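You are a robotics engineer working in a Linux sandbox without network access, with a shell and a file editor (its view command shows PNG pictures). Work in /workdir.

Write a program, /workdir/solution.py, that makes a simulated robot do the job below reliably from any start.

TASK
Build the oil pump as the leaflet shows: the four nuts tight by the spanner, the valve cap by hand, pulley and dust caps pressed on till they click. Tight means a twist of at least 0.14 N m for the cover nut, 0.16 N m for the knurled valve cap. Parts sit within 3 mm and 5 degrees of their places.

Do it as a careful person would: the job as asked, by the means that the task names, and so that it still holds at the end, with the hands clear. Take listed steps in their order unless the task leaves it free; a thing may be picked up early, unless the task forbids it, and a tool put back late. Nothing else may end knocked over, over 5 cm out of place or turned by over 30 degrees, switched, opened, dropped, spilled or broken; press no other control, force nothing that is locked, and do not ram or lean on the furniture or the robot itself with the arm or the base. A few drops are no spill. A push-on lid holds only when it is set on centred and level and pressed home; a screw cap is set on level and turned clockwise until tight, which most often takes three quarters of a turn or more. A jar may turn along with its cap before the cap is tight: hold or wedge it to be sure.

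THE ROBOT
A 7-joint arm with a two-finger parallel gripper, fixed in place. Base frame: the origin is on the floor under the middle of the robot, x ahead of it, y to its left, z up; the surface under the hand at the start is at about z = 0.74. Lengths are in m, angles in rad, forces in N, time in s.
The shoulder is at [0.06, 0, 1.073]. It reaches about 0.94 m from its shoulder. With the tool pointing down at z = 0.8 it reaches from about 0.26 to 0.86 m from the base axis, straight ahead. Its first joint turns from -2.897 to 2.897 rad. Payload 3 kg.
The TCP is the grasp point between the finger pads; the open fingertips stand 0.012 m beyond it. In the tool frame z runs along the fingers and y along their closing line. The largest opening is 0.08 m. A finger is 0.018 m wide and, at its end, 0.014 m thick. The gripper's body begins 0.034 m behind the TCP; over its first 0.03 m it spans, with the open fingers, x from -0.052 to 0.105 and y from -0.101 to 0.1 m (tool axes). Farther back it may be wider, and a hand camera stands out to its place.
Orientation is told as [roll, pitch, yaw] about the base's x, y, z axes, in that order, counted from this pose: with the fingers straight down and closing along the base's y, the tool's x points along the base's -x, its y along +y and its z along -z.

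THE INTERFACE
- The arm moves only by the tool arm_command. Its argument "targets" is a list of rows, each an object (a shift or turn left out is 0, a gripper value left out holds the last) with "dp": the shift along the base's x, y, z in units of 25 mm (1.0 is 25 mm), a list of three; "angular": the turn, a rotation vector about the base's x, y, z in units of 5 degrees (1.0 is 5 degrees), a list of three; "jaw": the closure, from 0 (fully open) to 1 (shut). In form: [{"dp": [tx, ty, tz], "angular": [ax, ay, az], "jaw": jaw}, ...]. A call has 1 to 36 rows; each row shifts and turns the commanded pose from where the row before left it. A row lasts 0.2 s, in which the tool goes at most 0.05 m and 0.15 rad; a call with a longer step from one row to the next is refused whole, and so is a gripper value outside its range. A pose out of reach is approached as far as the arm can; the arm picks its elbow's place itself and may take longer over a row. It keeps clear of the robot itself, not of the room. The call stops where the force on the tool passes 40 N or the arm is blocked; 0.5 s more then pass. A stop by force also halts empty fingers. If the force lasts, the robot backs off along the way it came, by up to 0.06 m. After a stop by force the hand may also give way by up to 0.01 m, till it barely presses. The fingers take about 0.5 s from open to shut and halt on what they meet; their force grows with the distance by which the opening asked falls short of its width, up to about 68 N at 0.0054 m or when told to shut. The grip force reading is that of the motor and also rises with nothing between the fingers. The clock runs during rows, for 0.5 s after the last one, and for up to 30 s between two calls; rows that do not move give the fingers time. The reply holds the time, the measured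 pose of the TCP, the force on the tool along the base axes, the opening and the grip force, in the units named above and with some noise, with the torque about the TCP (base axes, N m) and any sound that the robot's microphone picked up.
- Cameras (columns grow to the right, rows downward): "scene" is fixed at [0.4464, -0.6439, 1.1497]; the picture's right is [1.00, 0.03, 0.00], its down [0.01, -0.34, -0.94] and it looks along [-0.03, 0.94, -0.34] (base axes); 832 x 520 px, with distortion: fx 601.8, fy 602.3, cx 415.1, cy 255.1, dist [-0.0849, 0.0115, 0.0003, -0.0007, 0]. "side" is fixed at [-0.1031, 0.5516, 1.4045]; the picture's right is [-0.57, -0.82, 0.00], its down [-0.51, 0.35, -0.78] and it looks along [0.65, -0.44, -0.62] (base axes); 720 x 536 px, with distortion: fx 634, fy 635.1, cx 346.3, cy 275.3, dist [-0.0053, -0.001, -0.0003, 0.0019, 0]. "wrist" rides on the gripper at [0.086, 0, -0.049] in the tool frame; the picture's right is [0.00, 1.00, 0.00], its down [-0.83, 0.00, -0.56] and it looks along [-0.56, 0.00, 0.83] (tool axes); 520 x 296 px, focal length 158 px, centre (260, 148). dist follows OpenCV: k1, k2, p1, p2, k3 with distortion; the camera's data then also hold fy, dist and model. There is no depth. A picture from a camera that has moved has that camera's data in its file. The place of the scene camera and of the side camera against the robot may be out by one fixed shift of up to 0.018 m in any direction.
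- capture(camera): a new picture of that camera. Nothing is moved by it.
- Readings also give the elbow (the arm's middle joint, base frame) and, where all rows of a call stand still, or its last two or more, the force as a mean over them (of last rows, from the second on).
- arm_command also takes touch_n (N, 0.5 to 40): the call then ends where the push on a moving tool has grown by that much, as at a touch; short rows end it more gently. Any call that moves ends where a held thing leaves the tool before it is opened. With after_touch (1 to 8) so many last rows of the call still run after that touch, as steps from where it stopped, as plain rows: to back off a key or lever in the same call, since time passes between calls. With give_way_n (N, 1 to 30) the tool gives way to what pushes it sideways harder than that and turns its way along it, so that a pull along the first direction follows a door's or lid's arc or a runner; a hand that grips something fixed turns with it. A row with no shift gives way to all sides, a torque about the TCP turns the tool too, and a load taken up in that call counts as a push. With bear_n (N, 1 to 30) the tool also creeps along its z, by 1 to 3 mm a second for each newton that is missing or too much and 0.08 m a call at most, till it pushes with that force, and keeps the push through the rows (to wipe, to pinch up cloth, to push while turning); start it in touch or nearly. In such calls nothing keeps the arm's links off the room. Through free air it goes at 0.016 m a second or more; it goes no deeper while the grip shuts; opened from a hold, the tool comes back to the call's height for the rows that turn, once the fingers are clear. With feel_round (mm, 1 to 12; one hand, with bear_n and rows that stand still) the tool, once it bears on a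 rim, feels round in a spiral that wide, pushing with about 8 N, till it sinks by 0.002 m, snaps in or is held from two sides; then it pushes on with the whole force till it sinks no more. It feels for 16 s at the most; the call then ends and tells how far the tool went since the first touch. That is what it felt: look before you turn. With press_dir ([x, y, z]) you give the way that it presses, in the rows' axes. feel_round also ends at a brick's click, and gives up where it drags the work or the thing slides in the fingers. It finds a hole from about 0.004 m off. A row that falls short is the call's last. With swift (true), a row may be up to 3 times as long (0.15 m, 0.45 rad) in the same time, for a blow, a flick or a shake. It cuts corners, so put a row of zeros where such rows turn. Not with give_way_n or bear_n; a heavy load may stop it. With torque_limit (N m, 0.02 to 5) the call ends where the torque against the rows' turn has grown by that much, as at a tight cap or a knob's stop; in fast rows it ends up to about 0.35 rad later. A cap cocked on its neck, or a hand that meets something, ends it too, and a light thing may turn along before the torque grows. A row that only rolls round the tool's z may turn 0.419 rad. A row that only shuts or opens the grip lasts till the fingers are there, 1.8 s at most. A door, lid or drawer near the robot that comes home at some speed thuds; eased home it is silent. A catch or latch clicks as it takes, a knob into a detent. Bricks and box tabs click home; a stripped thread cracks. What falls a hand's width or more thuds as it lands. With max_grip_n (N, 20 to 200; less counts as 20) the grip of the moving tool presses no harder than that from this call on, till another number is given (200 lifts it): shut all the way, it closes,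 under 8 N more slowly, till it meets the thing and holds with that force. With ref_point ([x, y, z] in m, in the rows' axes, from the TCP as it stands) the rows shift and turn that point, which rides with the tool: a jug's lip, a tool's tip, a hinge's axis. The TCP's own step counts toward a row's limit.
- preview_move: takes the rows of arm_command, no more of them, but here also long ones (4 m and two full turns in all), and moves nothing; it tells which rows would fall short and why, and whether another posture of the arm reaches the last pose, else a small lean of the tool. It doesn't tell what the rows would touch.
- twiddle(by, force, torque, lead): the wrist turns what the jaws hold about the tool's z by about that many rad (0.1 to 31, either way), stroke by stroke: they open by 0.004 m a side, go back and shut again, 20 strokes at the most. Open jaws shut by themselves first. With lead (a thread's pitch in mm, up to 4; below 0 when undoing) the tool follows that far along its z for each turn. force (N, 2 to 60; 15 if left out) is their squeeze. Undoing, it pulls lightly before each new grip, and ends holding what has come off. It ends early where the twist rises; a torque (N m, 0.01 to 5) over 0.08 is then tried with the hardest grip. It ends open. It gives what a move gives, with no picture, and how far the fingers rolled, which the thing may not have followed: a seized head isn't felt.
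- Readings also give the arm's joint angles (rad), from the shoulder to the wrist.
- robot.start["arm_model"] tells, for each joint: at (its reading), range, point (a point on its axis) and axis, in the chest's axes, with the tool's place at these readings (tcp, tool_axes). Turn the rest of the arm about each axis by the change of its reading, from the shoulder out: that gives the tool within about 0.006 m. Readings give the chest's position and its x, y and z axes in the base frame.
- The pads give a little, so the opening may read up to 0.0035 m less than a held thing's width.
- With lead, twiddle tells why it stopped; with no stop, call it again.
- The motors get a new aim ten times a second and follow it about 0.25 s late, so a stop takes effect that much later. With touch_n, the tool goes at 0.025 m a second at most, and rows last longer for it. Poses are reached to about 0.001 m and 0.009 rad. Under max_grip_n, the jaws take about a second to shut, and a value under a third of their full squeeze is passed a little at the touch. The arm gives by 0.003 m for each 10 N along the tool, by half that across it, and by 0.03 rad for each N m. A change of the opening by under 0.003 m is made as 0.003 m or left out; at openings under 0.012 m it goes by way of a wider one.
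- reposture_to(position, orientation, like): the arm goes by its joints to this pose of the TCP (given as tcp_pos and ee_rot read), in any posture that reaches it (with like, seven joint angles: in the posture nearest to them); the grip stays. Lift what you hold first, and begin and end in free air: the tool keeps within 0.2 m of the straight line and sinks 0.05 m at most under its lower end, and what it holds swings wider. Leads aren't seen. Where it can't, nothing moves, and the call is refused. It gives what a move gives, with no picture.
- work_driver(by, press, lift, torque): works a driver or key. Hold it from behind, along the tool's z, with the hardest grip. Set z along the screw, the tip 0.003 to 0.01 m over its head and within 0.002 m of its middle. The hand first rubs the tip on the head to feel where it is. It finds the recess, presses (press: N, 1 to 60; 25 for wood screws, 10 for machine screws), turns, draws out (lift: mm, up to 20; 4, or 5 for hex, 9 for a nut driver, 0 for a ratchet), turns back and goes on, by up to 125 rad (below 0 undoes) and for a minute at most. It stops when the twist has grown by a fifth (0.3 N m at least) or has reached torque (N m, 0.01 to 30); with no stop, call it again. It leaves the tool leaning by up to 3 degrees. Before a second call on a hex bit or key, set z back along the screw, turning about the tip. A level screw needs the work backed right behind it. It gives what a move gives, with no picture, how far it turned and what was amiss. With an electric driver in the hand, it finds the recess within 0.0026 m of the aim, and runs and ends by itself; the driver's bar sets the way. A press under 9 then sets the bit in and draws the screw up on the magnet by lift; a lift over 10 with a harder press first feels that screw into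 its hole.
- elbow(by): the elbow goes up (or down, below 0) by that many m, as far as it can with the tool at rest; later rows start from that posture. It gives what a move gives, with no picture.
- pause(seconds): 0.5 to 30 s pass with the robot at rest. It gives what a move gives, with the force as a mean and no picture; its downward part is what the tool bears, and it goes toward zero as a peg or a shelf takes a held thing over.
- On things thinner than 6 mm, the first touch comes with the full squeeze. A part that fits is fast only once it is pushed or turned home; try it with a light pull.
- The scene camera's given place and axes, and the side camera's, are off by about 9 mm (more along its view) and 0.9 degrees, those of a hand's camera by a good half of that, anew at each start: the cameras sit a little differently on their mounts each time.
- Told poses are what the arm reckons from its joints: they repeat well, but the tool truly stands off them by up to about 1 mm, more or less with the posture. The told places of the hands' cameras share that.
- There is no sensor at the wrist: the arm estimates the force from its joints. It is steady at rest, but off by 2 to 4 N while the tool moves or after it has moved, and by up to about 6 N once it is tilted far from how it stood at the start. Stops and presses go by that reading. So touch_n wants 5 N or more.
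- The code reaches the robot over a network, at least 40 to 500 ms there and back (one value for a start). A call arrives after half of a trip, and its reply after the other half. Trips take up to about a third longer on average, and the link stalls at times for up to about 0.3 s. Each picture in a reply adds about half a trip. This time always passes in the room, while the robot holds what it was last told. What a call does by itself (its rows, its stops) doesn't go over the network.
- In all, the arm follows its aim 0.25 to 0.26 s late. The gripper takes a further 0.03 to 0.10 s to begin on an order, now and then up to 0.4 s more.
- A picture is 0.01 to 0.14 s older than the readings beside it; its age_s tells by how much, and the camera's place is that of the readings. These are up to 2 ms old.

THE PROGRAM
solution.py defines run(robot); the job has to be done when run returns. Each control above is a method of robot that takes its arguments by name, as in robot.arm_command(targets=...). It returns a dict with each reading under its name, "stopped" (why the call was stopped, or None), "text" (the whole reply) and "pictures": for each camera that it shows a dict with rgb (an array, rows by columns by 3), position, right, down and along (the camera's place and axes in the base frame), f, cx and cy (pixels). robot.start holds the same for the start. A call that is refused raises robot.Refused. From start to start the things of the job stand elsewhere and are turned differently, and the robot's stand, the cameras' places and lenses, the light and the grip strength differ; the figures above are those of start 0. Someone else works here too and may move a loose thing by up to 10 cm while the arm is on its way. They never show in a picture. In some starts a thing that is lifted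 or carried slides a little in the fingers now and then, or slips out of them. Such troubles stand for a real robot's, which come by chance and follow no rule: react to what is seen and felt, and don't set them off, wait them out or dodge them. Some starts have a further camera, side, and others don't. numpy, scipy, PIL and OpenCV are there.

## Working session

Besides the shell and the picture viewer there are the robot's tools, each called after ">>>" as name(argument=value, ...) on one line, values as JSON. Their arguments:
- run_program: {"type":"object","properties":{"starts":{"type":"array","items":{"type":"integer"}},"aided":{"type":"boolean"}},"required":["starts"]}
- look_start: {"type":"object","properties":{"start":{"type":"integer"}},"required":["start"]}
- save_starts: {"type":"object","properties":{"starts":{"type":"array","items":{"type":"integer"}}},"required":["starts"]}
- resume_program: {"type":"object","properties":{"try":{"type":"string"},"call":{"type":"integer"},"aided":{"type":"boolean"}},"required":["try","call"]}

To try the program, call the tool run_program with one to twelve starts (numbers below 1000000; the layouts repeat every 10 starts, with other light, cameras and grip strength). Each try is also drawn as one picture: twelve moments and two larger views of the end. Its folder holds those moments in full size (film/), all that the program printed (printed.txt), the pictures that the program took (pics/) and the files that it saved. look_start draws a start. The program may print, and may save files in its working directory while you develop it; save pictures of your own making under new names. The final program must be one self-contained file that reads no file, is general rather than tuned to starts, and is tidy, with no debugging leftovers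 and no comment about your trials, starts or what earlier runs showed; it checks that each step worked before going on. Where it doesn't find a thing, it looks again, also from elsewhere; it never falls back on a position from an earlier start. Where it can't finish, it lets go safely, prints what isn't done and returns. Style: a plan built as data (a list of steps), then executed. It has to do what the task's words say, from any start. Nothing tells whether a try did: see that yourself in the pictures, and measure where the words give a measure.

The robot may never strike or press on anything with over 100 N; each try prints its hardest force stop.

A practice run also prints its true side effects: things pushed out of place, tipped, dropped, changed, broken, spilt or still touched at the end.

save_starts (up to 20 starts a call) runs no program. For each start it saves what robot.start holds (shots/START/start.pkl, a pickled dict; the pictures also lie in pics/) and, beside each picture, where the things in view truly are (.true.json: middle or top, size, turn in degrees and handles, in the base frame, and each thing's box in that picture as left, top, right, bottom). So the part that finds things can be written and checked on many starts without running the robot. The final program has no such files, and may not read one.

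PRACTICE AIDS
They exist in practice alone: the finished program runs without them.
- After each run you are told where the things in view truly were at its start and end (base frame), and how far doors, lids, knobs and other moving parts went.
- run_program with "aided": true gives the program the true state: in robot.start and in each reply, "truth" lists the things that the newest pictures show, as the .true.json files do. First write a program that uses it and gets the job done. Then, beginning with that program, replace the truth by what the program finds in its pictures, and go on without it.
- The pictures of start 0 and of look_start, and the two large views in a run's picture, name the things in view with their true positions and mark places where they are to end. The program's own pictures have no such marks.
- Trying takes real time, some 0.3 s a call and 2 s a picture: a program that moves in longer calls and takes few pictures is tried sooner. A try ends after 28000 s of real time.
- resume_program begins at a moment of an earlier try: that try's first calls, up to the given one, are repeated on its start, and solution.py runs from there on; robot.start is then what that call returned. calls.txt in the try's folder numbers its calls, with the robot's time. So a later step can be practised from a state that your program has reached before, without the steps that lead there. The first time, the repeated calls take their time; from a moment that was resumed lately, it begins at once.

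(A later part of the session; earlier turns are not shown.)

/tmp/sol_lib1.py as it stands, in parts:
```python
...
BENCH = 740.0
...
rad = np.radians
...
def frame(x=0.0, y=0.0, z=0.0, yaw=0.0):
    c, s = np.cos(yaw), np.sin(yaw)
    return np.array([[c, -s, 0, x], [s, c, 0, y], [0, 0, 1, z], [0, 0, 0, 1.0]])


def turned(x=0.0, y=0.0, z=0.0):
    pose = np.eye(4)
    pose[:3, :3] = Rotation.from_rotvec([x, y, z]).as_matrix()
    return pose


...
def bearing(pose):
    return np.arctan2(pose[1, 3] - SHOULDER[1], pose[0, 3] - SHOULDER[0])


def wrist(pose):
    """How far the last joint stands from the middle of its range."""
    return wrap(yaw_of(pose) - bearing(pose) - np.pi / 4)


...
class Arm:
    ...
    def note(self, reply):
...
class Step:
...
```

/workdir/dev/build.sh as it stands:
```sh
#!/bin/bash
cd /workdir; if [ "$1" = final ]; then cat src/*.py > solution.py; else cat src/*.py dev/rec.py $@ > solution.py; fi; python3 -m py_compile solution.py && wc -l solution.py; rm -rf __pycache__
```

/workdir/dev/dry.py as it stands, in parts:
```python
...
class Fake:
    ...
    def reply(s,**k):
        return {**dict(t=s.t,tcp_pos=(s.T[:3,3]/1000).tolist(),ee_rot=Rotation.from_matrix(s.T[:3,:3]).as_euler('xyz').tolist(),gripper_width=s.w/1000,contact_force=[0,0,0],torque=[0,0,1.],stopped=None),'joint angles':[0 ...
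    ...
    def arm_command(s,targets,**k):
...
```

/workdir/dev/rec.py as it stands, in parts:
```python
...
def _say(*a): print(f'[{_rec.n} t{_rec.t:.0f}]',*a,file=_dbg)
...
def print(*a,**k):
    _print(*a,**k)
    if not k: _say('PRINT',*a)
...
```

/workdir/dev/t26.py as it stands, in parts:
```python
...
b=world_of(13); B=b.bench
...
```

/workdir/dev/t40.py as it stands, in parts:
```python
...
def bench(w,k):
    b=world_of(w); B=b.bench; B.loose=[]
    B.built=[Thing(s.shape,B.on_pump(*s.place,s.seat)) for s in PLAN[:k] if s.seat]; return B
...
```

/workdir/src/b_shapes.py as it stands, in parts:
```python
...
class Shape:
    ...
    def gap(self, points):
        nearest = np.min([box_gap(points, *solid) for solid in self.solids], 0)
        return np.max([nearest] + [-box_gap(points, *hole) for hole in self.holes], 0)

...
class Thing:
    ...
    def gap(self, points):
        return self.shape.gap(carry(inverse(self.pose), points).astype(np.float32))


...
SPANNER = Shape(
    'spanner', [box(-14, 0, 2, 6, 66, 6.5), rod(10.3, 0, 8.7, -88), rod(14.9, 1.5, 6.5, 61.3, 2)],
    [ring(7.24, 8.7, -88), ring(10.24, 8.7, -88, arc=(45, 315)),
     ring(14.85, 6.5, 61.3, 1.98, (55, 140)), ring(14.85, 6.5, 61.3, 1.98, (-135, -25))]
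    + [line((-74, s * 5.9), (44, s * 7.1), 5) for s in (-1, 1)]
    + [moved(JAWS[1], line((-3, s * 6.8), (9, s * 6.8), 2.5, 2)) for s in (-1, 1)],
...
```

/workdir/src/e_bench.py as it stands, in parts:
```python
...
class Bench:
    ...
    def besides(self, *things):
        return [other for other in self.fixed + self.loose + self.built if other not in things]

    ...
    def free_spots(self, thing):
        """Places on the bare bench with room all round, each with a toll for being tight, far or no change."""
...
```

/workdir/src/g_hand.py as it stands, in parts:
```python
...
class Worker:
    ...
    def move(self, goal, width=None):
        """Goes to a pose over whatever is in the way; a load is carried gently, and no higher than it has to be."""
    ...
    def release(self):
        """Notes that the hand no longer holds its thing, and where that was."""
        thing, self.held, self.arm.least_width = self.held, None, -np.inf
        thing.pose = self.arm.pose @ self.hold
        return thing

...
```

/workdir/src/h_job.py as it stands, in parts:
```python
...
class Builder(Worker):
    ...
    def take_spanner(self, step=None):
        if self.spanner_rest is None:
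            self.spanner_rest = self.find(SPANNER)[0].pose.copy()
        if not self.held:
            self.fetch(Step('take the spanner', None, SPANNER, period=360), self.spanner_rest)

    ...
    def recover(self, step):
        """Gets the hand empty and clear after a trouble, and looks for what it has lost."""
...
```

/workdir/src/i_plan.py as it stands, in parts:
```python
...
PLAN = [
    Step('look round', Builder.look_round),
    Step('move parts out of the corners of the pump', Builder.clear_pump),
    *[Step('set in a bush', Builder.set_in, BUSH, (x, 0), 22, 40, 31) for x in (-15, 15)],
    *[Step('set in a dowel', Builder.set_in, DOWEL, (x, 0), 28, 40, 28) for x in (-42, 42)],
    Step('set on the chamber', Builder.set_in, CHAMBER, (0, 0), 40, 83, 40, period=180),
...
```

```bash
cd /workdir && cat src/h_job.py src/i_plan.py
```

```text
# ---------------------------------------------------------------- building

NUT_PITCH, CAP_PITCH = 1.25, 1.5
NUT_TORQUE, CAP_TORQUE = 0.7, 0.5   # N m as the arm reads them, its own friction included
JAW_HEIGHT = 80.0


def jaw_path(lead=0.0):
    """Poses of the open jaw against a nut: one tip lands just past a corner, then the jaw swings on."""
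    tip = [frame(x, y, 0, rad(degrees)) @ frame(-10.4, -6.75) for x, y, degrees in (
        (-12, 8.2, -14), (lead - 2.8, 8.2, -14), (lead - 2.8, 5.5, -14), (lead - 2.8, 5.5, -1), (0.5, 5.8, -1))]
    return tip + [frame(-1)]


class Builder(Worker):
    """Carries out the steps of the plan. Each can be begun again after a trouble."""

    def __init__(self, robot, plan):
        super().__init__(robot, plan)
        self.astray = None          # a part that has left the fingers and has not been seen since
        self.spanner_rest = None

    def built_at(self, step, shape):
        place = self.bench.on_pump(*step.place)
        return next((thing for thing in self.bench.built if thing.shape is shape and apart(thing.pose, place) < 5), None)

    def goal_of(self, step):
        """Where a part is let go; the second gear is turned so that its teeth fall between the first's."""
        goal = self.bench.on_pump(*step.place, step.release)
        if step.shape is SHORT_GEAR:
            mate = next(thing for thing in self.bench.built if thing.shape is LONG_GEAR)
            goal = goal @ frame(yaw=rad(15) - yaw_of(inverse(goal) @ mate.pose))
        return goal

    def hemmed_in(self):
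        """The loose parts that will be out of the hand's reach once the pump has grown."""
        later, found = Bench(self.bench.pump), []
        later.fixed = self.bench.fixed
        for step in self.plan:
            if step.seat:
                found += [thing for thing in self.bench.loose if thing.shape is step.shape and thing not in found
                          and apart(thing.pose, later.pump.pose) < 130
                          and not sound_grasp(later, thing, step, later.on_pump(*step.place, step.release))]
                later.built.append(Thing(step.shape, later.on_pump(*step.place, step.seat)))
        return found

    def clear_pump(self, step):
        for _ in range(8):
            things = self.hemmed_in()
            if not things:
                return
            self.watch_pump()
            views = self.visit(things[0])
            if views:
                self.set_free(things[0], views)

    def fetch(self, step, goal):
        """Takes up the step's part by a grasp that suits a goal; returns the goal as it is to be turned."""
        self.watch_pump()
        for _ in range(6):
            thing, views = self.find(step.shape)
            choice = sound_grasp(self.bench, thing, step, goal)
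            if choice:
                self.take(thing, views, choice[0])
                return choice[1]
            self.set_free(thing, views)
        raise Trouble(f'there is no good hold on the {step.shape.name}')

    def bring(self, step):
        """Fetches the step's part and holds it just over its place; returns the hand's pose for letting go."""
        goal, over = self.fetch(step, self.goal_of(step)), frame(z=step.entry - step.release + 4)
        self.move(frame(z=8) @ over @ goal @ inverse(self.hold))
        self.check_hold()
        self.arm.settle(over @ goal @ inverse(self.hold))
        return goal @ inverse(self.hold)

    def lower(self, goal, slack=1.5, step=2.5):
        """Lowers the hand to a goal, feeling round for the hole wherever the part catches."""
        arm, depth = self.arm, goal[2, 3]
        for _ in range(5):
            if arm.go(goal, step=step, touch_n=6, loaded=True) or arm.height < depth + slack:
                return True
            caught = arm.height
            arm.bear(8, rest=3, feel_round=2)
            if arm.height < depth + slack or arm.height > caught - 1:
                break
            goal = at_height(arm.aim, depth)
        if arm.height < depth - 1.5:
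            arm.go(at_height(arm.aim, depth), step=2.5, loaded=True)
        return arm.height < depth + slack

    def mesh(self, goal):
        """Turns a gear that sits on the other's teeth to and fro till it drops."""
        for degrees in (5, -10, 15, -20, 25, -30):
            self.arm.go(frame(z=1) @ self.arm.aim, frame(z=1) @ self.arm.aim @ frame(yaw=rad(degrees)), loaded=True)
            if self.arm.go(at_height(self.arm.aim, goal[2, 3]), step=2.5, touch_n=6, loaded=True):
                break
            if self.arm.height < goal[2, 3] + 1.5:
                break
        return self.arm.height < goal[2, 3] + 1.5

    def seated(self, step, thing):
        """Looks twice at a step's place. Tells whether the part is in its seat, or else fits it where it has stuck."""
        seat, others = self.bench.on_pump(*step.place, step.seat), self.bench.besides(thing)
        height = max(seat[2, 3] + thing.shape.height, BENCH + step.entry) + 40
        views = [self.look_at(seat, height, back) for back in (86, 25)]
        thing.pose, thing.askew = frame(*seat[:3, 3], yaw_of(thing.pose)), False
        refit(views, thing, others, up=2, spins=4)
        if thing.score > 0.45 and apart(thing.pose, seat) < 2.5 and thing.pose[2, 3] < seat[2, 3] + 3:
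            thing.pose[:3, 3] = seat[:3, 3]
            return True
        thing.askew = True
        guesses = [Thing(thing.shape, frame(*seat[:2, 3], BENCH + z, yaw_of(thing.pose))) for z in span(step.seat, step.entry, 2)]
        thing.match(best_fit(views, guesses, leeway(thing), others))
        return False

    def leave_in_place(self, step):
        self.astray = self.let_go()
        if not self.seated(step, self.astray):
            raise Trouble(f'the {step.shape.name} is not in its place')
        self.bench.built.append(self.astray)
        self.astray = None

    def set_in(self, step):
        if self.built_at(step, step.shape):
            return
        goal = self.bring(step)
        if not self.lower(goal) and not (step.shape is SHORT_GEAR and self.mesh(goal)):
            raise Trouble(f'the {step.shape.name} does not go in')
        self.leave_in_place(step)

    def press_seal(self, step):
        """Presses the seal down with a fingertip on either side of the shaft."""
        arm, seal, opening = self.arm, self.built_at(step, SEAL), 15
        poses = [self.bench.on_pump(*step.place, step.release + SEAL.height + 12, degrees) for degrees in ANY_TURN]
        home = min(poses, key=lambda pose: abs(wrist(pose) - wrist(arm.pose)) + strain(pose))
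        self.move(frame(z=25) @ home, opening)
        arm.settle(frame(z=21) @ home, 0.5)
        arm.go(frame(z=-2) @ home, step=1.2, touch_n=6)
        arm.bear(12)
        proud = arm.height - home[2, 3]
        arm.rise(30)
        if proud > 1:
            raise Trouble('the seal does not go home')
        seal.pose = at_height(seal.pose, BENCH + step.release)

    def press_on(self, step):
        if self.built_at(step, step.shape):
            return
        goal = self.bring(step)
        self.lower(goal, slack=step.entry - step.release - 3, step=1.5)
        for force in (10, 15, 20, 25, 30):
            if not self.clicked():
                self.arm.bear(force)
        if not self.clicked():
            raise Trouble(f'the {step.shape.name} did not click')
        self.leave_in_place(step)

    def clicked(self):
        return any('snap' in sound or 'click' in sound for sound in self.arm.sounds)

    def start_thread(self, step, pitch):
        """Sets a part on its thread, gives it a first short turn and tries it with a light pull."""
        arm, goal, angle = self.arm, self.bring(step), rad(step.twist)
        drop = pitch * angle / (2 * np.pi)
        for feel in (0, 2, 3):
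            arm.go(frame(z=-3) @ goal, step=1.2, touch_n=6, loaded=True)
            if feel or arm.height > goal[2, 3] + 2.5:
                arm.bear(8, rest=3, feel_round=feel or 2)
            axis = frame(*(arm.pose @ self.hold)[:3, 3])
            arm.go(axis @ frame(z=-drop, yaw=-angle) @ inverse(axis) @ arm.pose, loaded=True)
            on = arm.pose
            if not arm.go(frame(z=6) @ on, step=1, touch_n=6, loaded=True) and arm.height < on[2, 3] + 2:
                arm.go(on, loaded=True)
                thing = self.let_go()
                thing.pose = frame(*self.bench.on_pump(*step.place, step.release - drop)[:3, 3], yaw_of(thing.pose))
                self.bench.built.append(thing)
                return thing
            arm.settle(frame(z=step.entry - step.release + 4) @ goal)
        raise Trouble(f'the {step.shape.name} does not take the thread')

    def window(self, axis, thing):
        """The widest range of turns, from high to low, in which the open hand has room on an upright axis."""
        middle = bearing(axis) + np.pi / 4
        yaws = middle + rad(np.arange(150, -151, -3))
        free = self.bench.room([frame(*axis[:3, 3], yaw) for yaw in yaws], hand_points(GRIPS[thing.shape].opening), thing) > 1.8
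        ends = np.flatnonzero(np.diff(np.r_[0, free, 0])).reshape(-1, 2)
        if not len(ends):
            raise Trouble('the fingers have no room to turn')
        first, last = max(ends, key=lambda run: min(run[1] - run[0], 80) - abs(run.mean() - 50) / 100)
        return yaws[first], yaws[last - 1]

    def wind(self, thing, heights, depth, pitch, period, force, **options):
        """Turns a part clockwise stroke by stroke down to a depth; tells whether it was stopped before."""
        arm, grip = self.arm, GRIPS[thing.shape]
        axes = [frame(*thing.pose[:2, 3], BENCH + height) for height in heights]
        windows = [(*self.window(frame(z=-pitch / 2) @ axis, thing), axis) for axis in axes]
        high, low, axis = max(windows, key=lambda window: (window[0] - window[1]) // rad(70))
        yaw, lead = yaw_of(thing.pose) + np.pi / 2, pitch / (2 * np.pi)
        for stroke in range(60):
            start = high - (high - yaw) % period
            sweep = np.clip((thing.pose[2, 3] - BENCH - depth) / lead, 0, min(start - low, np.pi))
            pose = frame(*axis[:3, 3], start)
            if stroke == 0:
                self.move(frame(z=22) @ pose, grip.opening)
                arm.settle(frame(z=10) @ pose, 0.5)
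                arm.go(pose, step=4, touch_n=7)
            else:
                arm.go(pose, width=grip.opening, turn=0.4)
            if arm.stopped:
                raise Trouble(f'the fingers met something at the {thing.shape.name}')
            arm.go(width=0, max_grip_n=force, loaded=True)
            if arm.width < grip.width - 3.2:
                self.bench.built.remove(thing)
                self.astray = thing
                raise Trouble(f'the {thing.shape.name} is not on its thread')
            arm.go(pose @ frame(z=-lead * sweep, yaw=-sweep), loaded=True, **options)
            yaw = yaw_of(arm.pose) if arm.stopped else start - sweep
            thing.pose = frame(*thing.pose[:3, 3] - [0, 0, lead * ((start - yaw + 0.1) % (2 * np.pi) - 0.1)], yaw - np.pi / 2)
            if arm.stopped or thing.pose[2, 3] < BENCH + depth + 0.005:
                break
        stopped = arm.stopped
        arm.go(width=grip.opening, rest=1)
        arm.rise(20)
        return bool(stopped)

    def run_down(self, step):
        """Runs a nut down its stud by hand, short of the cover."""
        nut = self.built_at(step, NUT) or self.start_thread(step, NUT_PITCH)
        self.wind(nut, (89.5, 93.8), step.seat, NUT_PITCH, rad(60), 20, turn=0.4)
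        if not self.seated(step, nut):
            raise Trouble('the nut has not gone down')

    def screw_cap(self, step):
        """Turns the valve cap by hand till it is tight."""
        cap = self.built_at(step, VALVE_CAP) or self.start_thread(step, CAP_PITCH)
        tight = self.wind(cap, (63.0,), step.seat - CAP_PITCH, CAP_PITCH, 1e-6, 200, turn=0.12, torque_limit=CAP_TORQUE)
        if not tight or cap.pose[2, 3] > BENCH + step.seat + CAP_PITCH / 4 or not self.seated(step, cap):
            raise Trouble('the valve cap did not come tight')

    def take_spanner(self, step=None):
        if self.spanner_rest is None:
            self.spanner_rest = self.find(SPANNER)[0].pose.copy()
        if not self.held:
            self.fetch(Step('take the spanner', None, SPANNER, period=360), self.spanner_rest)

    def with_jaw(self, jaw):
        """The hand's pose that puts the spanner's open jaw at a pose."""
        return jaw @ inverse(self.hold @ JAWS[self.held.face])

    def sight_nut(self, nut):
        """Looks past the spanner at how a nut is turned."""
        view = self.look_at(nut.pose, nut.pose[2, 3] + 55, 75, 35)
        guesses = [Thing(NUT, nut.pose @ frame(yaw=rad(degrees))) for degrees in range(0, 60, 10)]
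        seen = best_fit([view], guesses, (0.5, 0.5, 0.5, 0, 0, 0.2), self.bench.besides(nut))
        if seen.score > 0.5:
            nut.pose = frame(*nut.pose[:3, 3], yaw_of(seen.pose))
        return seen

    def choose_corner(self, nut):
        """The corner of a nut from which the spanner can go on and turn farthest, and how far."""
        points, best = self.outline(self.arm.width), (0, None, 0)
        x, y, _ = carry(inverse(self.hold @ JAWS[self.held.face]), points).T
        points = points[(x < 9) | (np.hypot(x, y) > 15)]
        sweeps = rad(np.arange(0, 271, 6))
        for k in range(6):
            corner = frame(*nut.pose[:2, 3], BENCH + JAW_HEIGHT, yaw_of(nut.pose) + rad(30 + 60 * k))
            on = self.bench.effort([self.with_jaw(corner @ pose) for pose in jaw_path()], points, nut)
            round_ = [self.bench.effort([self.with_jaw(corner @ frame(yaw=-sweep) @ frame(back)) for sweep in sweeps], points, nut)
                      for back in (-1, -16)]
            free = np.cumprod(np.maximum(*round_) < 4).sum()
            if on.max() < 4 and free > best[0]:
                best = free, corner, sweeps[free - 1]
        if best[0] < 6:
            raise Trouble('the spanner has no room at the nut')
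        return best[1:]

    def twist_on(self, nut):
        """The torque with which a nut holds against the clockwise turn."""
        lever = (self.arm.pose[:3, 3] - nut.pose[:3, 3]) / 1000
        return self.arm.torque[2] + np.cross(lever, self.arm.force)[2]

    def fit_spanner(self, nut, lead):
        """Slides the open jaw onto a nut; returns where it sits and how far it can turn."""
        self.sight_nut(nut)
        corner, room = self.choose_corner(nut)
        first, *path = [corner @ pose for pose in jaw_path(lead)]
        self.move(frame(z=20) @ self.with_jaw(first))
        self.check_hold()
        if abs(self.hold[0, 3]) > 16 or tilt_of(self.hold) > rad(15):
            raise Trouble('the spanner has slid too far in the fingers')
        self.arm.settle(self.with_jaw(first), 0.8)
        for jaw in path:
            self.arm.go(self.with_jaw(jaw), step=2.5, turn=0.04, rest=2, loaded=True)
            if np.linalg.norm(self.arm.force) > 9:
                self.arm.go(self.with_jaw(first), step=3, loaded=True)
                self.arm.rise(20)
                return corner, 0
        return corner, room

    def tighten(self, step):
        arm, nut = self.arm, self.built_at(step, NUT)
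        leads = [0.0, 0.5, -0.5]
        self.take_spanner()
        for _ in range(14):
            corner, room = self.fit_spanner(nut, leads[0])
            if not room:
                leads.append(leads.pop(0))
                continue
            twists = [0.0, 0.0]
            for sweep in np.arange(rad(6), room + 0.01, rad(6)):
                arm.go(self.with_jaw(corner @ frame(yaw=-sweep) @ frame(-1)), turn=0.06, rest=2, loaded=True)
                twists.append(self.twist_on(nut))
                if np.mean(twists[-3:]) > NUT_TORQUE:
                    break
            eased = corner @ frame(yaw=rad(5) - sweep)
            nut.pose = frame(*nut.pose[:3, 3], yaw_of(eased) - rad(30))
            arm.go(self.with_jaw(eased @ frame(-1)), turn=0.05, loaded=True)
            arm.go(self.with_jaw(eased @ frame(-16)), step=3)
            arm.rise(20)
            if np.mean(twists[-3:]) > NUT_TORQUE:
                return
        raise Trouble('the nut does not come tight')

    def return_spanner(self, step=None):
        self.take_spanner()
        spanner = self.set_down(self.spanner_rest)
        spanner.pose, spanner.askew = self.spanner_rest.copy(), False
        if not self.visit(spanner):
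            raise Trouble('the spanner is not in its place')

    def recover(self, step):
        """Gets the hand empty and clear after a trouble, and looks for what it has lost."""
        if self.held and self.arm.width < self.arm.least_width:
            self.astray = self.release()
        if 'out of reach' in self.arm.stopped:
            self.arm.straighten()
        if self.held:
            self.return_spanner() if self.held.shape is SPANNER else self.put_down()
            return
        self.arm.rise(25)
        thing, self.astray = self.astray, None
        if thing and not self.account_for(thing, step):
            self.search()

    def account_for(self, thing, step):
        """Looks for a part near where it left the fingers, also in its seat; tells whether every part is found."""
        bench, seat = self.bench, self.bench.on_pump(*step.place)
        self.search(thing.pose)
        there = [found for found in bench.loose if found.shape is thing.shape and apart(found.pose, seat) < 4]
        if step.seat and thing.shape is step.shape and (there or thing.shape in self.missing() and apart(thing.pose, seat) < 25):
            thing = there[0] if there else thing
            home = self.seated(step, thing) and (step.action is Builder.set_in or self.clicked())
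            bench.loose = [other for other in bench.loose if other is not thing]
            thing.askew = not home
            if home or there or thing.score > 0.7:
                (bench.built if home else bench.loose).append(thing)
        return not self.missing()

    def stand_clear(self):
        """Leaves whatever is in the hand on the bench and lifts the hand away."""
        for _ in range(2):
            try:
                if self.held and self.arm.width >= self.arm.least_width:
                    self.return_spanner() if self.held.shape is SPANNER else self.put_down()
            except (Trouble, self.robot.Refused) as trouble:
                print(trouble)
        self.arm.least_width = -np.inf
        self.arm.go(at_height(self.arm.aim, BENCH + 220), within_reach(at_height(self.arm.aim, BENCH + 220)))


# ---------------------------------------------------------------- the plan

PLAN = [
    Step('look round', Builder.look_round),
    Step('move parts out of the corners of the pump', Builder.clear_pump),
    *[Step('set in a bush', Builder.set_in, BUSH, (x, 0), 22, 40, 31) for x in (-15, 15)],
    *[Step('set in a dowel', Builder.set_in, DOWEL, (x, 0), 28, 40, 28) for x in (-42, 42)],
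    Step('set on the chamber', Builder.set_in, CHAMBER, (0, 0), 40, 83, 40, period=180),
    Step('set in the long gear', Builder.set_in, LONG_GEAR, (-15, 0), 27, 62, 27),
    Step('set in the short gear', Builder.set_in, SHORT_GEAR, (15, 0), 27, 62, 27, period=30),
    Step('lay on the gasket', Builder.set_in, GASKET, (0, 0), 60, 105, 64.5, period=180),
    Step('set on the cover', Builder.set_in, COVER, (0, 0), 62, 105, 62, period=360),
    *[Step('run down a nut', Builder.run_down, NUT, stud, 74.3, 83, 81.2, twist=45) for stud in STUDS],
    Step('take the spanner', Builder.take_spanner, SPANNER),
    *[Step('tighten a nut', Builder.tighten, place=stud) for stud in STUDS],
    Step('put the spanner back', Builder.return_spanner),
    Step('set in the piston', Builder.set_in, PISTON, VALVE, 20, 53, 45.5),
    Step('set in the spring', Builder.set_in, SPRING, VALVE, 36, 53, 40),
    Step('screw on the valve cap', Builder.screw_cap, VALVE_CAP, VALVE, 46, 59, 50.5, twist=45),
    Step('set in the shaft seal', Builder.set_in, SEAL, (-15, 0), 80, 105, 80),
    Step('press the seal home', Builder.press_seal, place=(-15, 0), release=78),
    Step('press on the pulley', Builder.press_on, PULLEY, (-15, 0), 90, 105, 90),
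    *[Step('press on a dust cap', Builder.press_on, DUST_CAP, port, 29, 38, 29) for port in PORTS],
]
TRIES = 8


def carry_out(builder, step):
    """Tries a step till it is done, and tells whether it is."""
    builder.arm.sounds.clear()
    for attempt in range(TRIES):
        try:
            if attempt:
                builder.recover(step)
            step.action(builder, step)
            return True
        except (Trouble, builder.robot.Refused) as trouble:
            print(f'{step.name}: {trouble}')
    return False


def run(robot):
    builder = Builder(robot, PLAN)
    for number, step in enumerate(PLAN):
        if not carry_out(builder, step):
            print('not done:', ', '.join(step.name for step in PLAN[number:]))
            break
    else:
        print('the pump is built')
    builder.stand_clear()
```

```bash
cd /workdir && cat dev/rec.py dev/inject.py; cat dev/dry.py | head -150; (time python3 dev/dry.py 10 - ) 2>&1 | tail -20
```

```text
# ---- dev recorder
cv2.setNumThreads(1)
import resource as _rs, pickle as _pk, time as _tm, traceback as _tb, sys as _sys
_T0=_tm.time(); _RESUME=None; _UNTIL=999
_dbg=open('dbg.txt','w',buffering=1)
def _say(*a): print(f'[{_rec.n} t{_rec.t:.0f}]',*a,file=_dbg)
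_print=print
def print(*a,**k):
    _print(*a,**k)
    if not k: _say('PRINT',*a)
class _Rec:
    def __init__(s, robot):
        s._r=robot; s.start=robot.start; s.Refused=robot.Refused; s.f=open('rec.pkl','wb'); s.add(('start',{},s._slim(robot.start))); s.n=0; s.t=0; s.truth=[]
    def add(s,x): _pk.dump(x,s.f); s.f.flush()
    def _slim(s,r):
        d={k:v for k,v in r.items() if k not in('pictures','arm_model')}
        p=(r.get('pictures') or {}).get('wrist')
        if p: d['png']=cv2.imencode('.png',p['rgb'])[1]; d['lens']={k:p[k] for k in('f','cx','cy')}
        return d
    def __getattr__(s,name):
        f=getattr(s._r,name)
        def g(**k):
            r=f(**k); s.add((name,k,s._slim(r))); s.n+=1; s.t=r.get('t',s.t)
            if name=='capture': s.truth=r.get('truth') or []
            if r.get('stopped') or r.get('heard') or any(q.startswith('out of') for q in r):
                _say('   stop:',(r.get('stopped') or '').replace('the force on the tool changed by as much as was asked','touch').split('; the comm')[0][:150],r.get('heard') or '',[q for q in r if q.startswith('out of')] or '','z%.1f'%(r['tcp_pos'][2]*1000-740),r['contact_force'],'w%.1f'%(r['gripper_width']*1000))
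            return r
        return g
def _f(T):
    w=Rotation.from_matrix((frame(yaw=-yaw_of(T))@T)[:3,:3]).as_rotvec(degrees=True)
    return f'({T[0,3]:.1f},{T[1,3]:.1f},{T[2,3]:.1f}|{np.degrees(yaw_of(T)):.1f}'+(f'|{w[0]:.1f},{w[1]:.1f})' if abs(w).max()>.2 else ')')
def _true(t):
    L=[u for u in _rec.truth if t.shape.name.split()[0] in u['name'] and t.shape.name.split()[-1] in u['name']]
    if not L: return ''
    u=min(L,key=lambda u:np.linalg.norm(np.array(u['centre'])*1000-t.middle))
    return f"true-seen {(np.array(u['centre'])*1000-t.middle).round(1).tolist()} dyaw {np.degrees(wrap(rad(u['yaw'])-yaw_of(t.pose),t.shape.period or 1e-9)):.1f} tilt {u['tilt']}"
def _wrap(cls,name,after):
    f=getattr(cls,name)
    def g(s,*a,**k):
        r=None
        try:
            r=f(s,*a,**k); return r
        finally:
            try: after(s,r,*a,**k)
            except Exception as e: _say('dbg',name,repr(e))
    setattr(cls,name,g)
_P=lambda s,T:_f(inverse(s.bench.pump.pose)@T)
_SH={v.name:v for v in list(globals().values()) if isinstance(v,Shape)}
class _Pk(_pk.Pickler):
    def persistent_id(s,o):
        if isinstance(o,Shape): return o.name
    def reducer_override(s,o):
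        return NotImplemented
def _plain(o):
    if isinstance(o,Thing): return ('Thing',o.shape.name,o.pose,o.score,o.askew,o.face)
    if isinstance(o,list): return [_plain(x) for x in o]
    return o
def _unplain(o):
    if isinstance(o,tuple) and o and isinstance(o[0],str) and o[0]=='Thing': return Thing(_SH[o[1]],*o[2:])
    if isinstance(o,list): return [_unplain(x) for x in o]
    return o
def _state(b):
    return dict(mount=b.eye.mount,white=b.eye.white,aim=b.arm.aim,bench={k:_plain(v) for k,v in vars(b.bench).items()},
                own={k:_plain(v) for k,v in vars(b).items() if k not in('robot','arm','eye','bench','plan','bench_views','pump_views')})
_carry=carry_out; _k=[0]
def carry_out(b,step):
    k=_k[0]; _k[0]+=1
    if _RESUME:
        S=_pk.load(open(_RESUME,'rb'))
        if k<S['k']: return True
        if k==S['k']:
            b.eye.mount=S['mount']; b.eye.white=S['white']; b.arm.aim=S['aim']; b.bench=Bench(None); _rec.n=S['n']
            for q,v in S['bench'].items(): setattr(b.bench,q,_unplain(v))
            b.bench.pump=b.bench.fixed[0]
            for q,v in S['own'].items(): setattr(b,q,_unplain(v))
    if k>=_UNTIL: raise SystemExit
    if b.bench: _pk.dump(dict(_state(b),k=k,n=_rec.n),open(f'state_{k}.pkl','wb'))
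    _say(f'== {k} {step.name} {step.place} cpu {_tm.process_time():.0f} real {_tm.time()-_T0:.0f}')
    return _carry(b,step)
_run=run
def run(robot):
    global _rec
    _rec=_Rec(robot); t0=_tm.time()
    try: _run(_rec)
    except SystemExit: pass
    except Exception: print(_tb.format_exc()[-700:])
    finally: _say('end real',round(_tm.time()-t0),'MB',_rs.getrusage(0).ru_maxrss//1000)
_wrap(Worker,'look_round',lambda s,r,*a:_say('pump',_f(s.bench.pump.pose),'mount',(s.eye.mount-MOUNT)[:3,3].round(1),'missing',[q.name for q in s.missing()],'worst',min((round(t.score,2),t.shape.name) for t in s.bench.loose),'askew',[t.shape.name for t in s.bench.loose if t.askew]))
_wrap(Worker,'search',lambda s,r,*a:_say('searched',a and _P(s,a[0]),'missing',[(q.name,_truths(s,q)) for q in s.missing()],'last',s.bench.loose and (s.bench.loose[-1].shape.name,_P(s,s.bench.loose[-1].pose),round(s.bench.loose[-1].score,2)),f'cpu {_tm.process_time():.0f}'))
def _truths(s,q):
    return [(carry(inverse(s.bench.pump.pose),np.array(u['centre'])*1000).round().tolist(),u['tilt']) for u in _rec.truth if q.name.split()[0] in u['name'] and q.name.split()[-1] in u['name']]
_wrap(Bench,'candidates',lambda s,r,v,sh:_say('candidates',sh.name,[(_f(inverse(s.pump.pose)@t.pose),round(t.score,2)) for t in r]))
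_wrap(Worker,'inspect',lambda s,r,t:_say('visit',t.shape.name+' FLIPPED'*(t.face<0),len(r or []),_P(s,t.pose),f'{t.score:.2f}',_true(t)))
_wrap(Worker,'take',lambda s,r,t,*a:_say('took',_P(s,t.pose),f'{t.score:.2f}',_true(t),'hand',_P(s,s.arm.pose),'hold',_f(s.hold),f'w{s.arm.width:.1f}'))
def _truehand(s,t):
    L=[u for u in _rec.truth if t.shape.name.split()[0] in u['name'] and t.shape.name.split()[-1] in u['name']]
    if not L: return ''
    u=min(L,key=lambda u:np.linalg.norm(np.array(u['centre'])*1000-t.middle)); e=Thing(t.shape,s.arm.pose@s.hold)
    return f"TRUE in hand {(s.arm.pose[:3,:3].T@(np.array(u['centre'])*1000-e.middle)).round(1).tolist()} dyaw {np.degrees(wrap(rad(u['yaw'])-yaw_of(e.pose),t.shape.period or 1e-9)):.1f} tilt {u['tilt']}"
def _hs(s,r):
    e=Thing(r.shape,s.arm.pose@s.hold); R=s.arm.pose[:3,:3].T
    _say('hold seen',(R@(r.middle-e.middle)).round(1).tolist(),np.degrees(R@turn_between(e.pose,r.pose)).round(1).tolist(),f'{r.score:.2f}',_truehand(s,r),f'w{s.arm.width:.1f}',_f(s.hold) if r.shape is SPANNER else '')
_wrap(Worker,'check_hold',_hs)
_wrap(Builder,'sight_nut',lambda s,r,*a:_say('nut',_P(s,r.pose),f'{r.score:.2f}',_true(r)))
_wrap(Builder,'lower',lambda s,r,*a,**k:_say('lowered',r,_P(s,s.arm.pose@s.hold),s.arm.force))
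_wrap(Builder,'seated',lambda s,r,st,t:_say('seated',r,_P(s,t.pose),f'{t.score:.2f}',_true(t)))
_wrap(Builder,'window',lambda s,r,*a:_say('window',np.degrees(np.array(r)-yaw_of(s.bench.pump.pose)).round()))
_wrap(Builder,'wind',lambda s,r,*a,**k:_say('wound',r))
_wrap(Builder,'choose_corner',lambda s,r,*a:_say('corner',_P(s,r[0]),np.degrees(r[1]).round(),_true(a[0])))
_wrap(Builder,'twist_on',lambda s,r,*a:_dbg.write(f'{r:.2f} '))

_sg=sound_grasp
def sound_grasp(b,t,st,goal):
    r=_sg(b,t,st,goal); I=inverse(b.pump.pose)
    if b.loose: _say('grasp',r and (_f(I@t.pose@r[0])+' -> '+_f(I@r[1]@r[0])))
    return r
_wrap(Worker,'put_down',lambda s,r,*a:_say('put down',_P(s,s.bench.loose[-1].pose),'hand',_P(s,s.arm.pose)))
_wrap(Worker,'drag',lambda s,r,t:_say('dragged to',_P(s,t.pose),'hand',_P(s,s.arm.pose)))
_wrap(Builder,'fit_spanner',lambda s,r,*a:_say('SPANNER ON' if r[1] else 'SPANNER JAM'))
import os as _os
_START=int(''.join(c for c in _os.getcwd().split('start')[-1] if c.isdigit()) or 0) if 'start' in _os.getcwd() else -1

# ---- dev: drops made on purpose, to try the recovery (starts from 500 on)
if _START>=500:
    _rng=np.random.default_rng(_START); _todo=[None]; TRIES=5
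    _SKIP={12,13,14}; _ONLY=None
    _c2=carry_out
    def _fake(b,step):
        b.take_spanner(); p=b.bench.on_pump(*step.place,74)
        _todo[0]=_todo[0] and int(_rng.integers(1,4))
        b.look_at(p,p[2,3]+55,75,35)
        for _ in range(2):
            hs=[b.with_jaw(b.bench.on_pump(*step.place,100,a)@frame(-20)) for a in _rng.permutation(24)*15]
            b.move(next(h for h in hs if strain(h)<1)); b.check_hold()
    def carry_out(b,step):
        k=_k[0]
        if k in _SKIP: _k[0]+=1; return True
        _todo[0]=1 if (step.shape and k!=15 or 16<=k<=20) and (not _ONLY or k in _ONLY) else None
        if 16<=k<=19: step=Step(step.name,_fake,place=step.place)
        ok=_c2(b,step)
        if not ok:
            _say('FAILED',k,step.name); print('FAILED',k)
            try: b.recover(step)
            except Trouble: pass
        return True
    _mv=Worker.move
    def move(s,goal,width=None):
        if s.held and _todo[0]:
            _todo[0]-=1
            if _todo[0]: return _mv(s,goal,width)
            real=s.arm.robot
            class R:
                Refused=real.Refused
                def arm_command(q,targets,**k):
                    i=int(_rng.integers(1,len(targets))); rows=[dict(r) for r in targets[:i+2]]; rows[i]['jaw']=max(0,1-(s.arm.width+8)/80)
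                    r=real.arm_command(targets=rows,**k); h=r.get('heard')
                    r=real.arm_command(targets=[{'jaw':1.0}]); r['stopped']='the held thing left the tool'
                    _say('INJECTED drop of',s.held.shape.name,'row',i,'of',len(targets),h); return r
            s.arm.robot=R()
            try: return _mv(s,goal,width)
            finally: s.arm.robot=real
        return _mv(s,goal,width)
    Worker.move=move
"""dry run against a kinematic stand-in: catches coding errors only.  usage: dry.py WORLD [drop seed]"""
import sys,glob,os,pickle,time,tempfile
W=int(sys.argv[1]); SEED=int(sys.argv[2]) if len(sys.argv)>2 and sys.argv[2]!='-' else None
d=tempfile.mkdtemp(); os.makedirs(d+'/x_start1'); os.chdir(d+'/x_start1')
src=''.join(open(f).read() for f in sorted(glob.glob('/workdir/src/*.py'))+['/workdir/dev/rec.py']+sys.argv[3:]); open('/tmp/dry_src.py','w').write(src)
exec(compile(src,'/tmp/dry_src.py','exec'))
rng=np.random.default_rng(SEED); B=[None]; dropped=set(); fallen=[]
def judge(views,thing,others=()): return 1.0
def fit(views,thing,*a,**k): thing.score=1.0; return thing
def best_fit(views,guesses,*a,**k):
    t=guesses[len(guesses)//2-6 if len(guesses)>100 else 0]; t.score=1.0 if len(guesses)<100 else 0.1; return t
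View.develop=lambda s:setattr(s,'clear',np.ones((296,520),np.uint8))
def look_round(s,step):
    L,M,Wh=pickle.load(open(f'/workdir/dev/worlds/world{W}.pkl','rb')); T=[Thing(_SH[n],p) for n,p in L]
    s.bench=Bench(T[0]); s.bench.fixed=T[:4]; s.bench.loose=T[4:]; B[0]=s; s.bench_views=s.survey(T[0])
    for q in s.missing(): s.bench.loose.append(Thing(q,s.bench.on_pump(121,9)@q.resting(turned(y=rad(45))),1,True))
PLAN[0]=Step('look',look_round)
View.compare=lambda s,e:s
def reorient(s,v,t):
    t.score=1.0
    if 1<tilt_of(t.pose)<2.1 and abs(t.pose[2,2])>.01: t.pose=frame(*t.middle[:2],s.floor(frame(*t.middle)),np.arctan2(*t.pose[1::-1,2]))@t.shape.resting(turned(y=np.pi/2))
Bench.reorient=reorient
def candidates(s,views,shape):
    while fallen:
        t=fallen.pop(); sh=t.shape; p=t.pose
        for _ in range(200):
            t.pose=frame(*p[:2,3]+rng.normal(0,15+_,2),0); t.pose[2,3]=s.floor(t.pose)
            t.pose=t.pose@sh.resting(frame(yaw=rng.uniform(0,6.28))@turned(y=np.pi if sh in (VALVE_CAP,DUST_CAP) else 0 if sh.flat or sh.radius>sh.height*.9 and sh is not SHORT_GEAR else np.pi/2))
            if gaps(carry(t.pose,sh.rims)+[0,0,.3],s.besides()).min()>0: break
        s.stand(t); return [t]
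    return []
Bench.candidates=candidates
_seated=Builder.seated
Builder.seated=lambda s,st,t:(setattr(t,'score',0) if t in fallen else _seated(s,st,t))
class Fake:
    class Refused(Exception): pass
    def __init__(s): s.T=frame(440,-200,1100); s.w=80; s.t=0; s.start=s.reply(); s.turns=0
    def reply(s,**k):
        return {**dict(t=s.t,tcp_pos=(s.T[:3,3]/1000).tolist(),ee_rot=Rotation.from_matrix(s.T[:3,:3]).as_euler('xyz').tolist(),gripper_width=s.w/1000,contact_force=[0,0,0],torque=[0,0,1.],stopped=None),'joint angles':[0]*7,**k}
    def capture(s,camera): return dict(pictures=dict(wrist=dict(rgb=np.zeros((2,2,3),np.uint8),f=158,cx=260,cy=148)))
    def arm_command(s,targets,**k):
        b=B[0]; assert 1<=len(targets)<=36; s.t+=.2*len(targets)+.8
        if k.get('touch_n') and targets[0]['dp'][2]>0.01: return s.reply(stopped='touch')
        for i,r in enumerate(targets):
            assert np.linalg.norm(r['dp'])<=2.001 and np.linalg.norm(r['angular'])*rad(5)<=(.419 if np.linalg.norm(r['dp'])<.1 else .1501),r
            p=s.T[:3,3]+np.array(r['dp'])*25; s.T=turned(*np.array(r['angular'])*rad(5))@s.T; s.T[:3,3]=p
            if 'jaw' in r:
                s.w=80*(1-r['jaw'])
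                if s.w==0: s.w=GRIPS[(sys._getframe(3).f_locals.get('thing') or min(b.bench.loose+b.bench.built,key=lambda t:max(t.gap(carry(s.T,[[0,0,-11]]))[0],0)-t.top/1e3)).shape].width-.5
            if SEED is not None and b and b.held and len(targets)>9 and not k and i==len(targets)//2 and _k[0] not in dropped:
                dropped.add(_k[0]); s.w=0; fallen.append(b.held); return s.reply(stopped='the held thing left the tool')
        if 'torque_limit' in k and min(t.pose[2,3] for t in b.bench.built if t.shape is VALVE_CAP)<BENCH+46.2: return s.reply(stopped='torque')
        return s.reply(**(dict(heard='snap') if 'bear_n' in k else {}))
f=Fake(); t0=time.time(); run(f); _print('world',W,'time',round(f.t),'calls',_rec.n,'cpu',round(time.time()-t0)); os.system('cp dbg.txt /tmp/dry_dbg.txt; cp dbg.txt /tmp/dry_%d.txt; grep dbg dbg.txt | grep -v NoneType | head -5; rm -r '%W+d)
the pump is built
world 10 time 1488 calls 1065 cpu 5

real	0m5.028s
user	0m5.943s
sys	0m0.045s
```

```bash
cd /workdir && for w in 11 13 16; do python3 dev/dry.py $w $w 2>&1 | tail -2; done
cat > dev/flip.py <<'E'

# ---- dev: turn the spanner face down on purpose, then put it back
def _flip(b,step):
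    for k in range(4):
        b.take_spanner()
        if b.held.face<0:
            _say('FACE DOWN in hand'); print('face down in hand'); return
        spots=sorted(b.bench.free_spots(b.held),key=lambda q:-min(o.gap(q[1][None,:3,3]+[0,0,15])[0] for o in b.bench.besides())+0.2*abs(np.hypot(*q[1][:2,3])-620))
        spot=spots[0][1]
        c=[frame(*spot[:2,3],BENCH+175,bearing(spot)+s*np.pi/2) for s in(1,-1)]
        p=min(c,key=lambda p:abs(wrist(p)))
        b.move(p)
        axis=np.array([np.sin(bearing(p)),-np.cos(bearing(p)),0])
        q=frame(*p[:3,3])@turned(*axis*rad(103))@frame(*-p[:3,3])@p
        rows=[{'angular':(axis*103/5/14).tolist()}]*14
        b.arm.note(b.robot.arm_command(targets=rows)); _say('rolled',b.arm.stopped,b.arm.reply['ee_rot'])
        b.astray=b.release()
        b.arm.note(b.robot.arm_command(targets=[{'jaw':0.0},{},{},{}]))
        b.arm.note(b.robot.arm_command(targets=[{'angular':(-axis*103/5/14).tolist()}]*14))
        b.arm.aim=b.arm.pose.copy()
        b.recover(step)
_FULL=PLAN
_c3=carry_out
def carry_out(b,step):
    k=_k[0]
    if k not in (0,15,20): _k[0]+=1; return True
    if k==15: step=Step('flip',_flip,SPANNER)
    return _c3(b,step)
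E
dev/build.sh dev/flip.py
```

```text
the pump is built
world 11 time 3386 calls 2572 cpu 75
the pump is built
world 13 time 3327 calls 2546 cpu 49
the pump is built
world 16 time 3459 calls 2657 cpu 63
2110 solution.py
```

>>> run_program(starts=[66,61,62,63])

```text
start 66: the program ran to its end; ended at 893 s after 516 calls; force stops 0; side effects: none; picture: runs/054_start66/film.png
truly, at the start (base frame, m): bronze bush middle [0.466, 0.557, 0.749], turned 88.0 degrees; dowel pin middle [0.435, 0.31, 0.765], turned -53.0 degrees; bronze bush middle [0.278, 0.429, 0.749], turned 39.0 degrees; dowel pin middle [0.467, 0.268, 0.765], turned -53.0 degrees; shaft seal middle [0.474, 0.436, 0.751], turned -117.0 degrees; gear chamber middle [0.088, 0.601, 0.764], turned -39.0 degrees; copper gasket middle [0.15, 0.679, 0.767], turned -39.0 degrees; pump cover middle [0.216, 0.76, 0.764], turned -39.0 degrees; long-shaft gear middle [0.219, 0.403, 0.779], turned -172.0 degrees; short-shaft gear middle [0.297, 0.324, 0.763], turned 134.0 degrees; valve piston middle [0.504, 0.492, 0.748], turned -94.0 degrees; valve spring middle [0.332, 0.553, 0.761], turned -137.0 degrees; cover nut middle [0.264, 0.363, 0.745], turned -119.0 degrees; cover nut middle [0.507, 0.298, 0.759], turned -53.0 degrees; cover nut middle [0.429, 0.429, 0.755], turned 150.0 degrees; cover nut middle [0.547, 0.328, 0.759], turned -53.0 degrees
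truly, at the end (base frame, m): bronze bush middle [0.466, 0.557, 0.749], turned 88.0 degrees; dowel pin middle [0.435, 0.31, 0.765], turned -53.0 degrees; bronze bush middle [0.278, 0.429, 0.749], turned 39.0 degrees; dowel pin middle [0.467, 0.268, 0.765], turned -53.0 degrees; shaft seal middle [0.474, 0.436, 0.751], turned -117.0 degrees; gear chamber middle [0.088, 0.601, 0.764], turned -39.0 degrees; copper gasket middle [0.15, 0.679, 0.767], turned -39.0 degrees; pump cover middle [0.216, 0.76, 0.764], turned -39.0 degrees; long-shaft gear middle [0.219, 0.403, 0.779], turned -172.0 degrees; short-shaft gear middle [0.297, 0.324, 0.763], turned 134.0 degrees; valve piston middle [0.504, 0.492, 0.748], turned -94.0 degrees; valve spring middle [0.332, 0.553, 0.761], turned -137.0 degrees; cover nut middle [0.264, 0.363, 0.745], turned -119.0 degrees; cover nut middle [0.507, 0.298, 0.759], turned -53.0 degrees; cover nut middle [0.429, 0.429, 0.755], turned 150.0 degrees; cover nut middle [0.547, 0.328, 0.759], turned -53.0 degrees
flip: the part has slipped out of the fingers
flip: the fingers have no room at the spanner
face down in hand
the pump is built

start 61: the program ran to its end; ended at 744 s after 335 calls; force stops 0; side effects: none; picture: runs/054_start61/film.png
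truly, at the start (base frame, m): bronze bush middle [0.559, 0.029, 0.749], turned 125.0 degrees; dowel pin middle [0.331, -0.173, 0.765], turned -131.0 degrees; bronze bush middle [0.706, -0.175, 0.749], turned 93.0 degrees; dowel pin middle [0.296, -0.212, 0.765], turned -131.0 degrees; shaft seal middle [0.541, -0.165, 0.755], turned -139.0 degrees; gear chamber middle [0.748, 0.157, 0.764], turned -138.0 degrees; copper gasket middle [0.815, 0.082, 0.767], turned -138.0 degrees; pump cover middle [0.885, 0.004, 0.764], turned -138.0 degrees; long-shaft gear middle [0.468, -0.035, 0.779], turned 45.0 degrees; short-shaft gear middle [0.681, -0.243, 0.763], turned -40.0 degrees; valve piston middle [0.496, -0.088, 0.748], turned -50.0 degrees; valve spring middle [0.469, -0.105, 0.751], turned -87.0 degrees; cover nut middle [0.416, -0.071, 0.745], turned 152.0 degrees; cover nut middle [0.334, -0.245, 0.759], turned -131.0 degrees; cover nut middle [0.406, -0.239, 0.759], turned -131.0 degrees; cover nut middle [0.371, -0.278, 0.759], turned -131.0 degrees
truly, at the end (base frame, m): bronze bush middle [0.559, 0.029, 0.749], turned 125.0 degrees; dowel pin middle [0.331, -0.173, 0.765], turned -131.0 degrees; bronze bush middle [0.706, -0.175, 0.749], turned 93.0 degrees; dowel pin middle [0.296, -0.212, 0.765], turned -131.0 degrees; shaft seal middle [0.541, -0.165, 0.755], turned -139.0 degrees; gear chamber middle [0.748, 0.157, 0.764], turned -138.0 degrees; copper gasket middle [0.815, 0.082, 0.767], turned -138.0 degrees; pump cover middle [0.885, 0.004, 0.764], turned -138.0 degrees; long-shaft gear middle [0.468, -0.035, 0.779], turned 45.0 degrees; short-shaft gear middle [0.681, -0.243, 0.763], turned -40.0 degrees; valve piston middle [0.496, -0.088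, 0.748], turned -50.0 degrees; valve spring middle [0.469, -0.105, 0.751], turned -87.0 degrees; cover nut middle [0.416, -0.071, 0.745], turned 152.0 degrees; cover nut middle [0.334, -0.245, 0.759], turned -131.0 degrees; cover nut middle [0.406, -0.239, 0.759], turned -131.0 degrees; cover nut middle [0.371, -0.278, 0.759], turned -131.0 degrees
flip: there is no good hold on the spanner
face down in hand
the pump is built

start 62: the program ran to its end; ended at 259 s after 161 calls; force stops 0; side effects: none; picture: runs/054_start62/film.png
truly, at the start (base frame, m): bronze bush middle [0.623, 0.42, 0.763], turned -89.0 degrees; dowel pin middle [0.358, 0.016, 0.765], turned -88.0 degrees; bronze bush middle [0.415, 0.245, 0.749], turned 75.0 degrees; dowel pin middle [0.36, -0.036, 0.765], turned -88.0 degrees; shaft seal middle [0.418, 0.089, 0.745], turned 160.0 degrees; gear chamber middle [0.399, 0.505, 0.764], turned -89.0 degrees; copper gasket middle [0.499, 0.506, 0.767], turned -89.0 degrees; pump cover middle [0.604, 0.507, 0.764], turned -89.0 degrees; long-shaft gear middle [0.594, 0.231, 0.779], turned 73.0 degrees; short-shaft gear middle [0.338, 0.225, 0.763], turned 140.0 degrees; valve piston middle [0.705, 0.212, 0.748], turned 122.0 degrees; valve spring middle [0.357, 0.11, 0.751], turned -161.0 degrees; cover nut middle [0.396, 0.161, 0.745], turned 112.0 degrees; cover nut middle [0.41, -0.034, 0.759], turned -88.0 degrees; cover nut middle [0.535, 0.138, 0.755], turned -107.0 degrees; cover nut middle [0.46, -0.032, 0.759], turned -88.0 degrees
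truly, at the end (base frame, m): bronze bush middle [0.623, 0.42, 0.763], turned -89.0 degrees; dowel pin middle [0.358, 0.016, 0.765], turned -88.0 degrees; bronze bush middle [0.415, 0.245, 0.749], turned 75.0 degrees; dowel pin middle [0.36, -0.036, 0.765], turned -88.0 degrees; shaft seal middle [0.418, 0.089, 0.745], turned 160.0 degrees; gear chamber middle [0.399, 0.505, 0.764], turned -89.0 degrees; copper gasket middle [0.499, 0.506, 0.767], turned -89.0 degrees; pump cover middle [0.604, 0.507, 0.764], turned -89.0 degrees; long-shaft gear middle [0.594, 0.231, 0.779], turned 73.0 degrees; short-shaft gear middle [0.338, 0.225, 0.763], turned 140.0 degrees; valve piston middle [0.723, 0.209, 0.748], turned 119.0 degrees; valve spring middle [0.357, 0.11, 0.751], turned -161.0 degrees; cover nut middle [0.396, 0.161, 0.745], turned 112.0 degrees; cover nut middle [0.41, -0.034, 0.759], turned -88.0 degrees; cover nut middle [0.535, 0.138, 0.755], turned -107.0 degrees; cover nut middle [0.46, -0.032, 0.759], turned -88.0 degrees
face down in hand
the pump is built

start 63: the program ran to its end; ended at 319 s after 162 calls; force stops 0; side effects: none; picture: runs/054_start63/film.png
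truly, at the start (base frame, m): bronze bush middle [0.724, 0.442, 0.763], turned -91.0 degrees; dowel pin middle [0.463, 0.045, 0.765], turned -92.0 degrees; bronze bush middle [0.496, 0.221, 0.749], turned 92.0 degrees; dowel pin middle [0.461, -0.007, 0.765], turned -92.0 degrees; shaft seal middle [0.687, 0.284, 0.745], turned 22.0 degrees; gear chamber middle [0.503, 0.533, 0.764], turned -91.0 degrees; copper gasket middle [0.603, 0.531, 0.767], turned -91.0 degrees; pump cover middle [0.708, 0.529, 0.764], turned -91.0 degrees; long-shaft gear middle [0.506, 0.272, 0.779], turned -73.0 degrees; short-shaft gear middle [0.395, 0.182, 0.763], turned -58.0 degrees; valve piston middle [0.441, 0.268, 0.748], turned -139.0 degrees; valve spring middle [0.773, -0.024, 0.751], turned 66.0 degrees; cover nut middle [0.444, 0.233, 0.745], turned 113.0 degrees; cover nut middle [0.511, -0.01, 0.759], turned -92.0 degrees; cover nut middle [0.563, 0.04, 0.759], turned -92.0 degrees; cover nut middle [0.561, -0.012, 0.759], turned -92.0 degrees
truly, at the end (base frame, m): bronze bush middle [0.724, 0.442, 0.763], turned -91.0 degrees; dowel pin middle [0.463, 0.045, 0.765], turned -92.0 degrees; bronze bush middle [0.496, 0.221, 0.749], turned 92.0 degrees; dowel pin middle [0.461, -0.007, 0.765], turned -92.0 degrees; shaft seal middle [0.687, 0.284, 0.745], turned 22.0 degrees; gear chamber middle [0.503, 0.533, 0.764], turned -91.0 degrees; copper gasket middle [0.603, 0.531, 0.767], turned -91.0 degrees; pump cover middle [0.708, 0.529, 0.764], turned -91.0 degrees; long-shaft gear middle [0.506, 0.272, 0.779], turned -73.0 degrees; short-shaft gear middle [0.395, 0.182, 0.763], turned -58.0 degrees; valve piston middle [0.441, 0.268, 0.748], turned -139.0 degrees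; valve spring middle [0.773, -0.024, 0.751], turned 66.0 degrees; cover nut middle [0.444, 0.233, 0.745], turned 113.0 degrees; cover nut middle [0.511, -0.01, 0.759], turned -92.0 degrees; cover nut middle [0.563, 0.04, 0.759], turned -92.0 degrees; cover nut middle [0.561, -0.012, 0.759], turned -92.0 degrees
face down in hand
the pump is built
```

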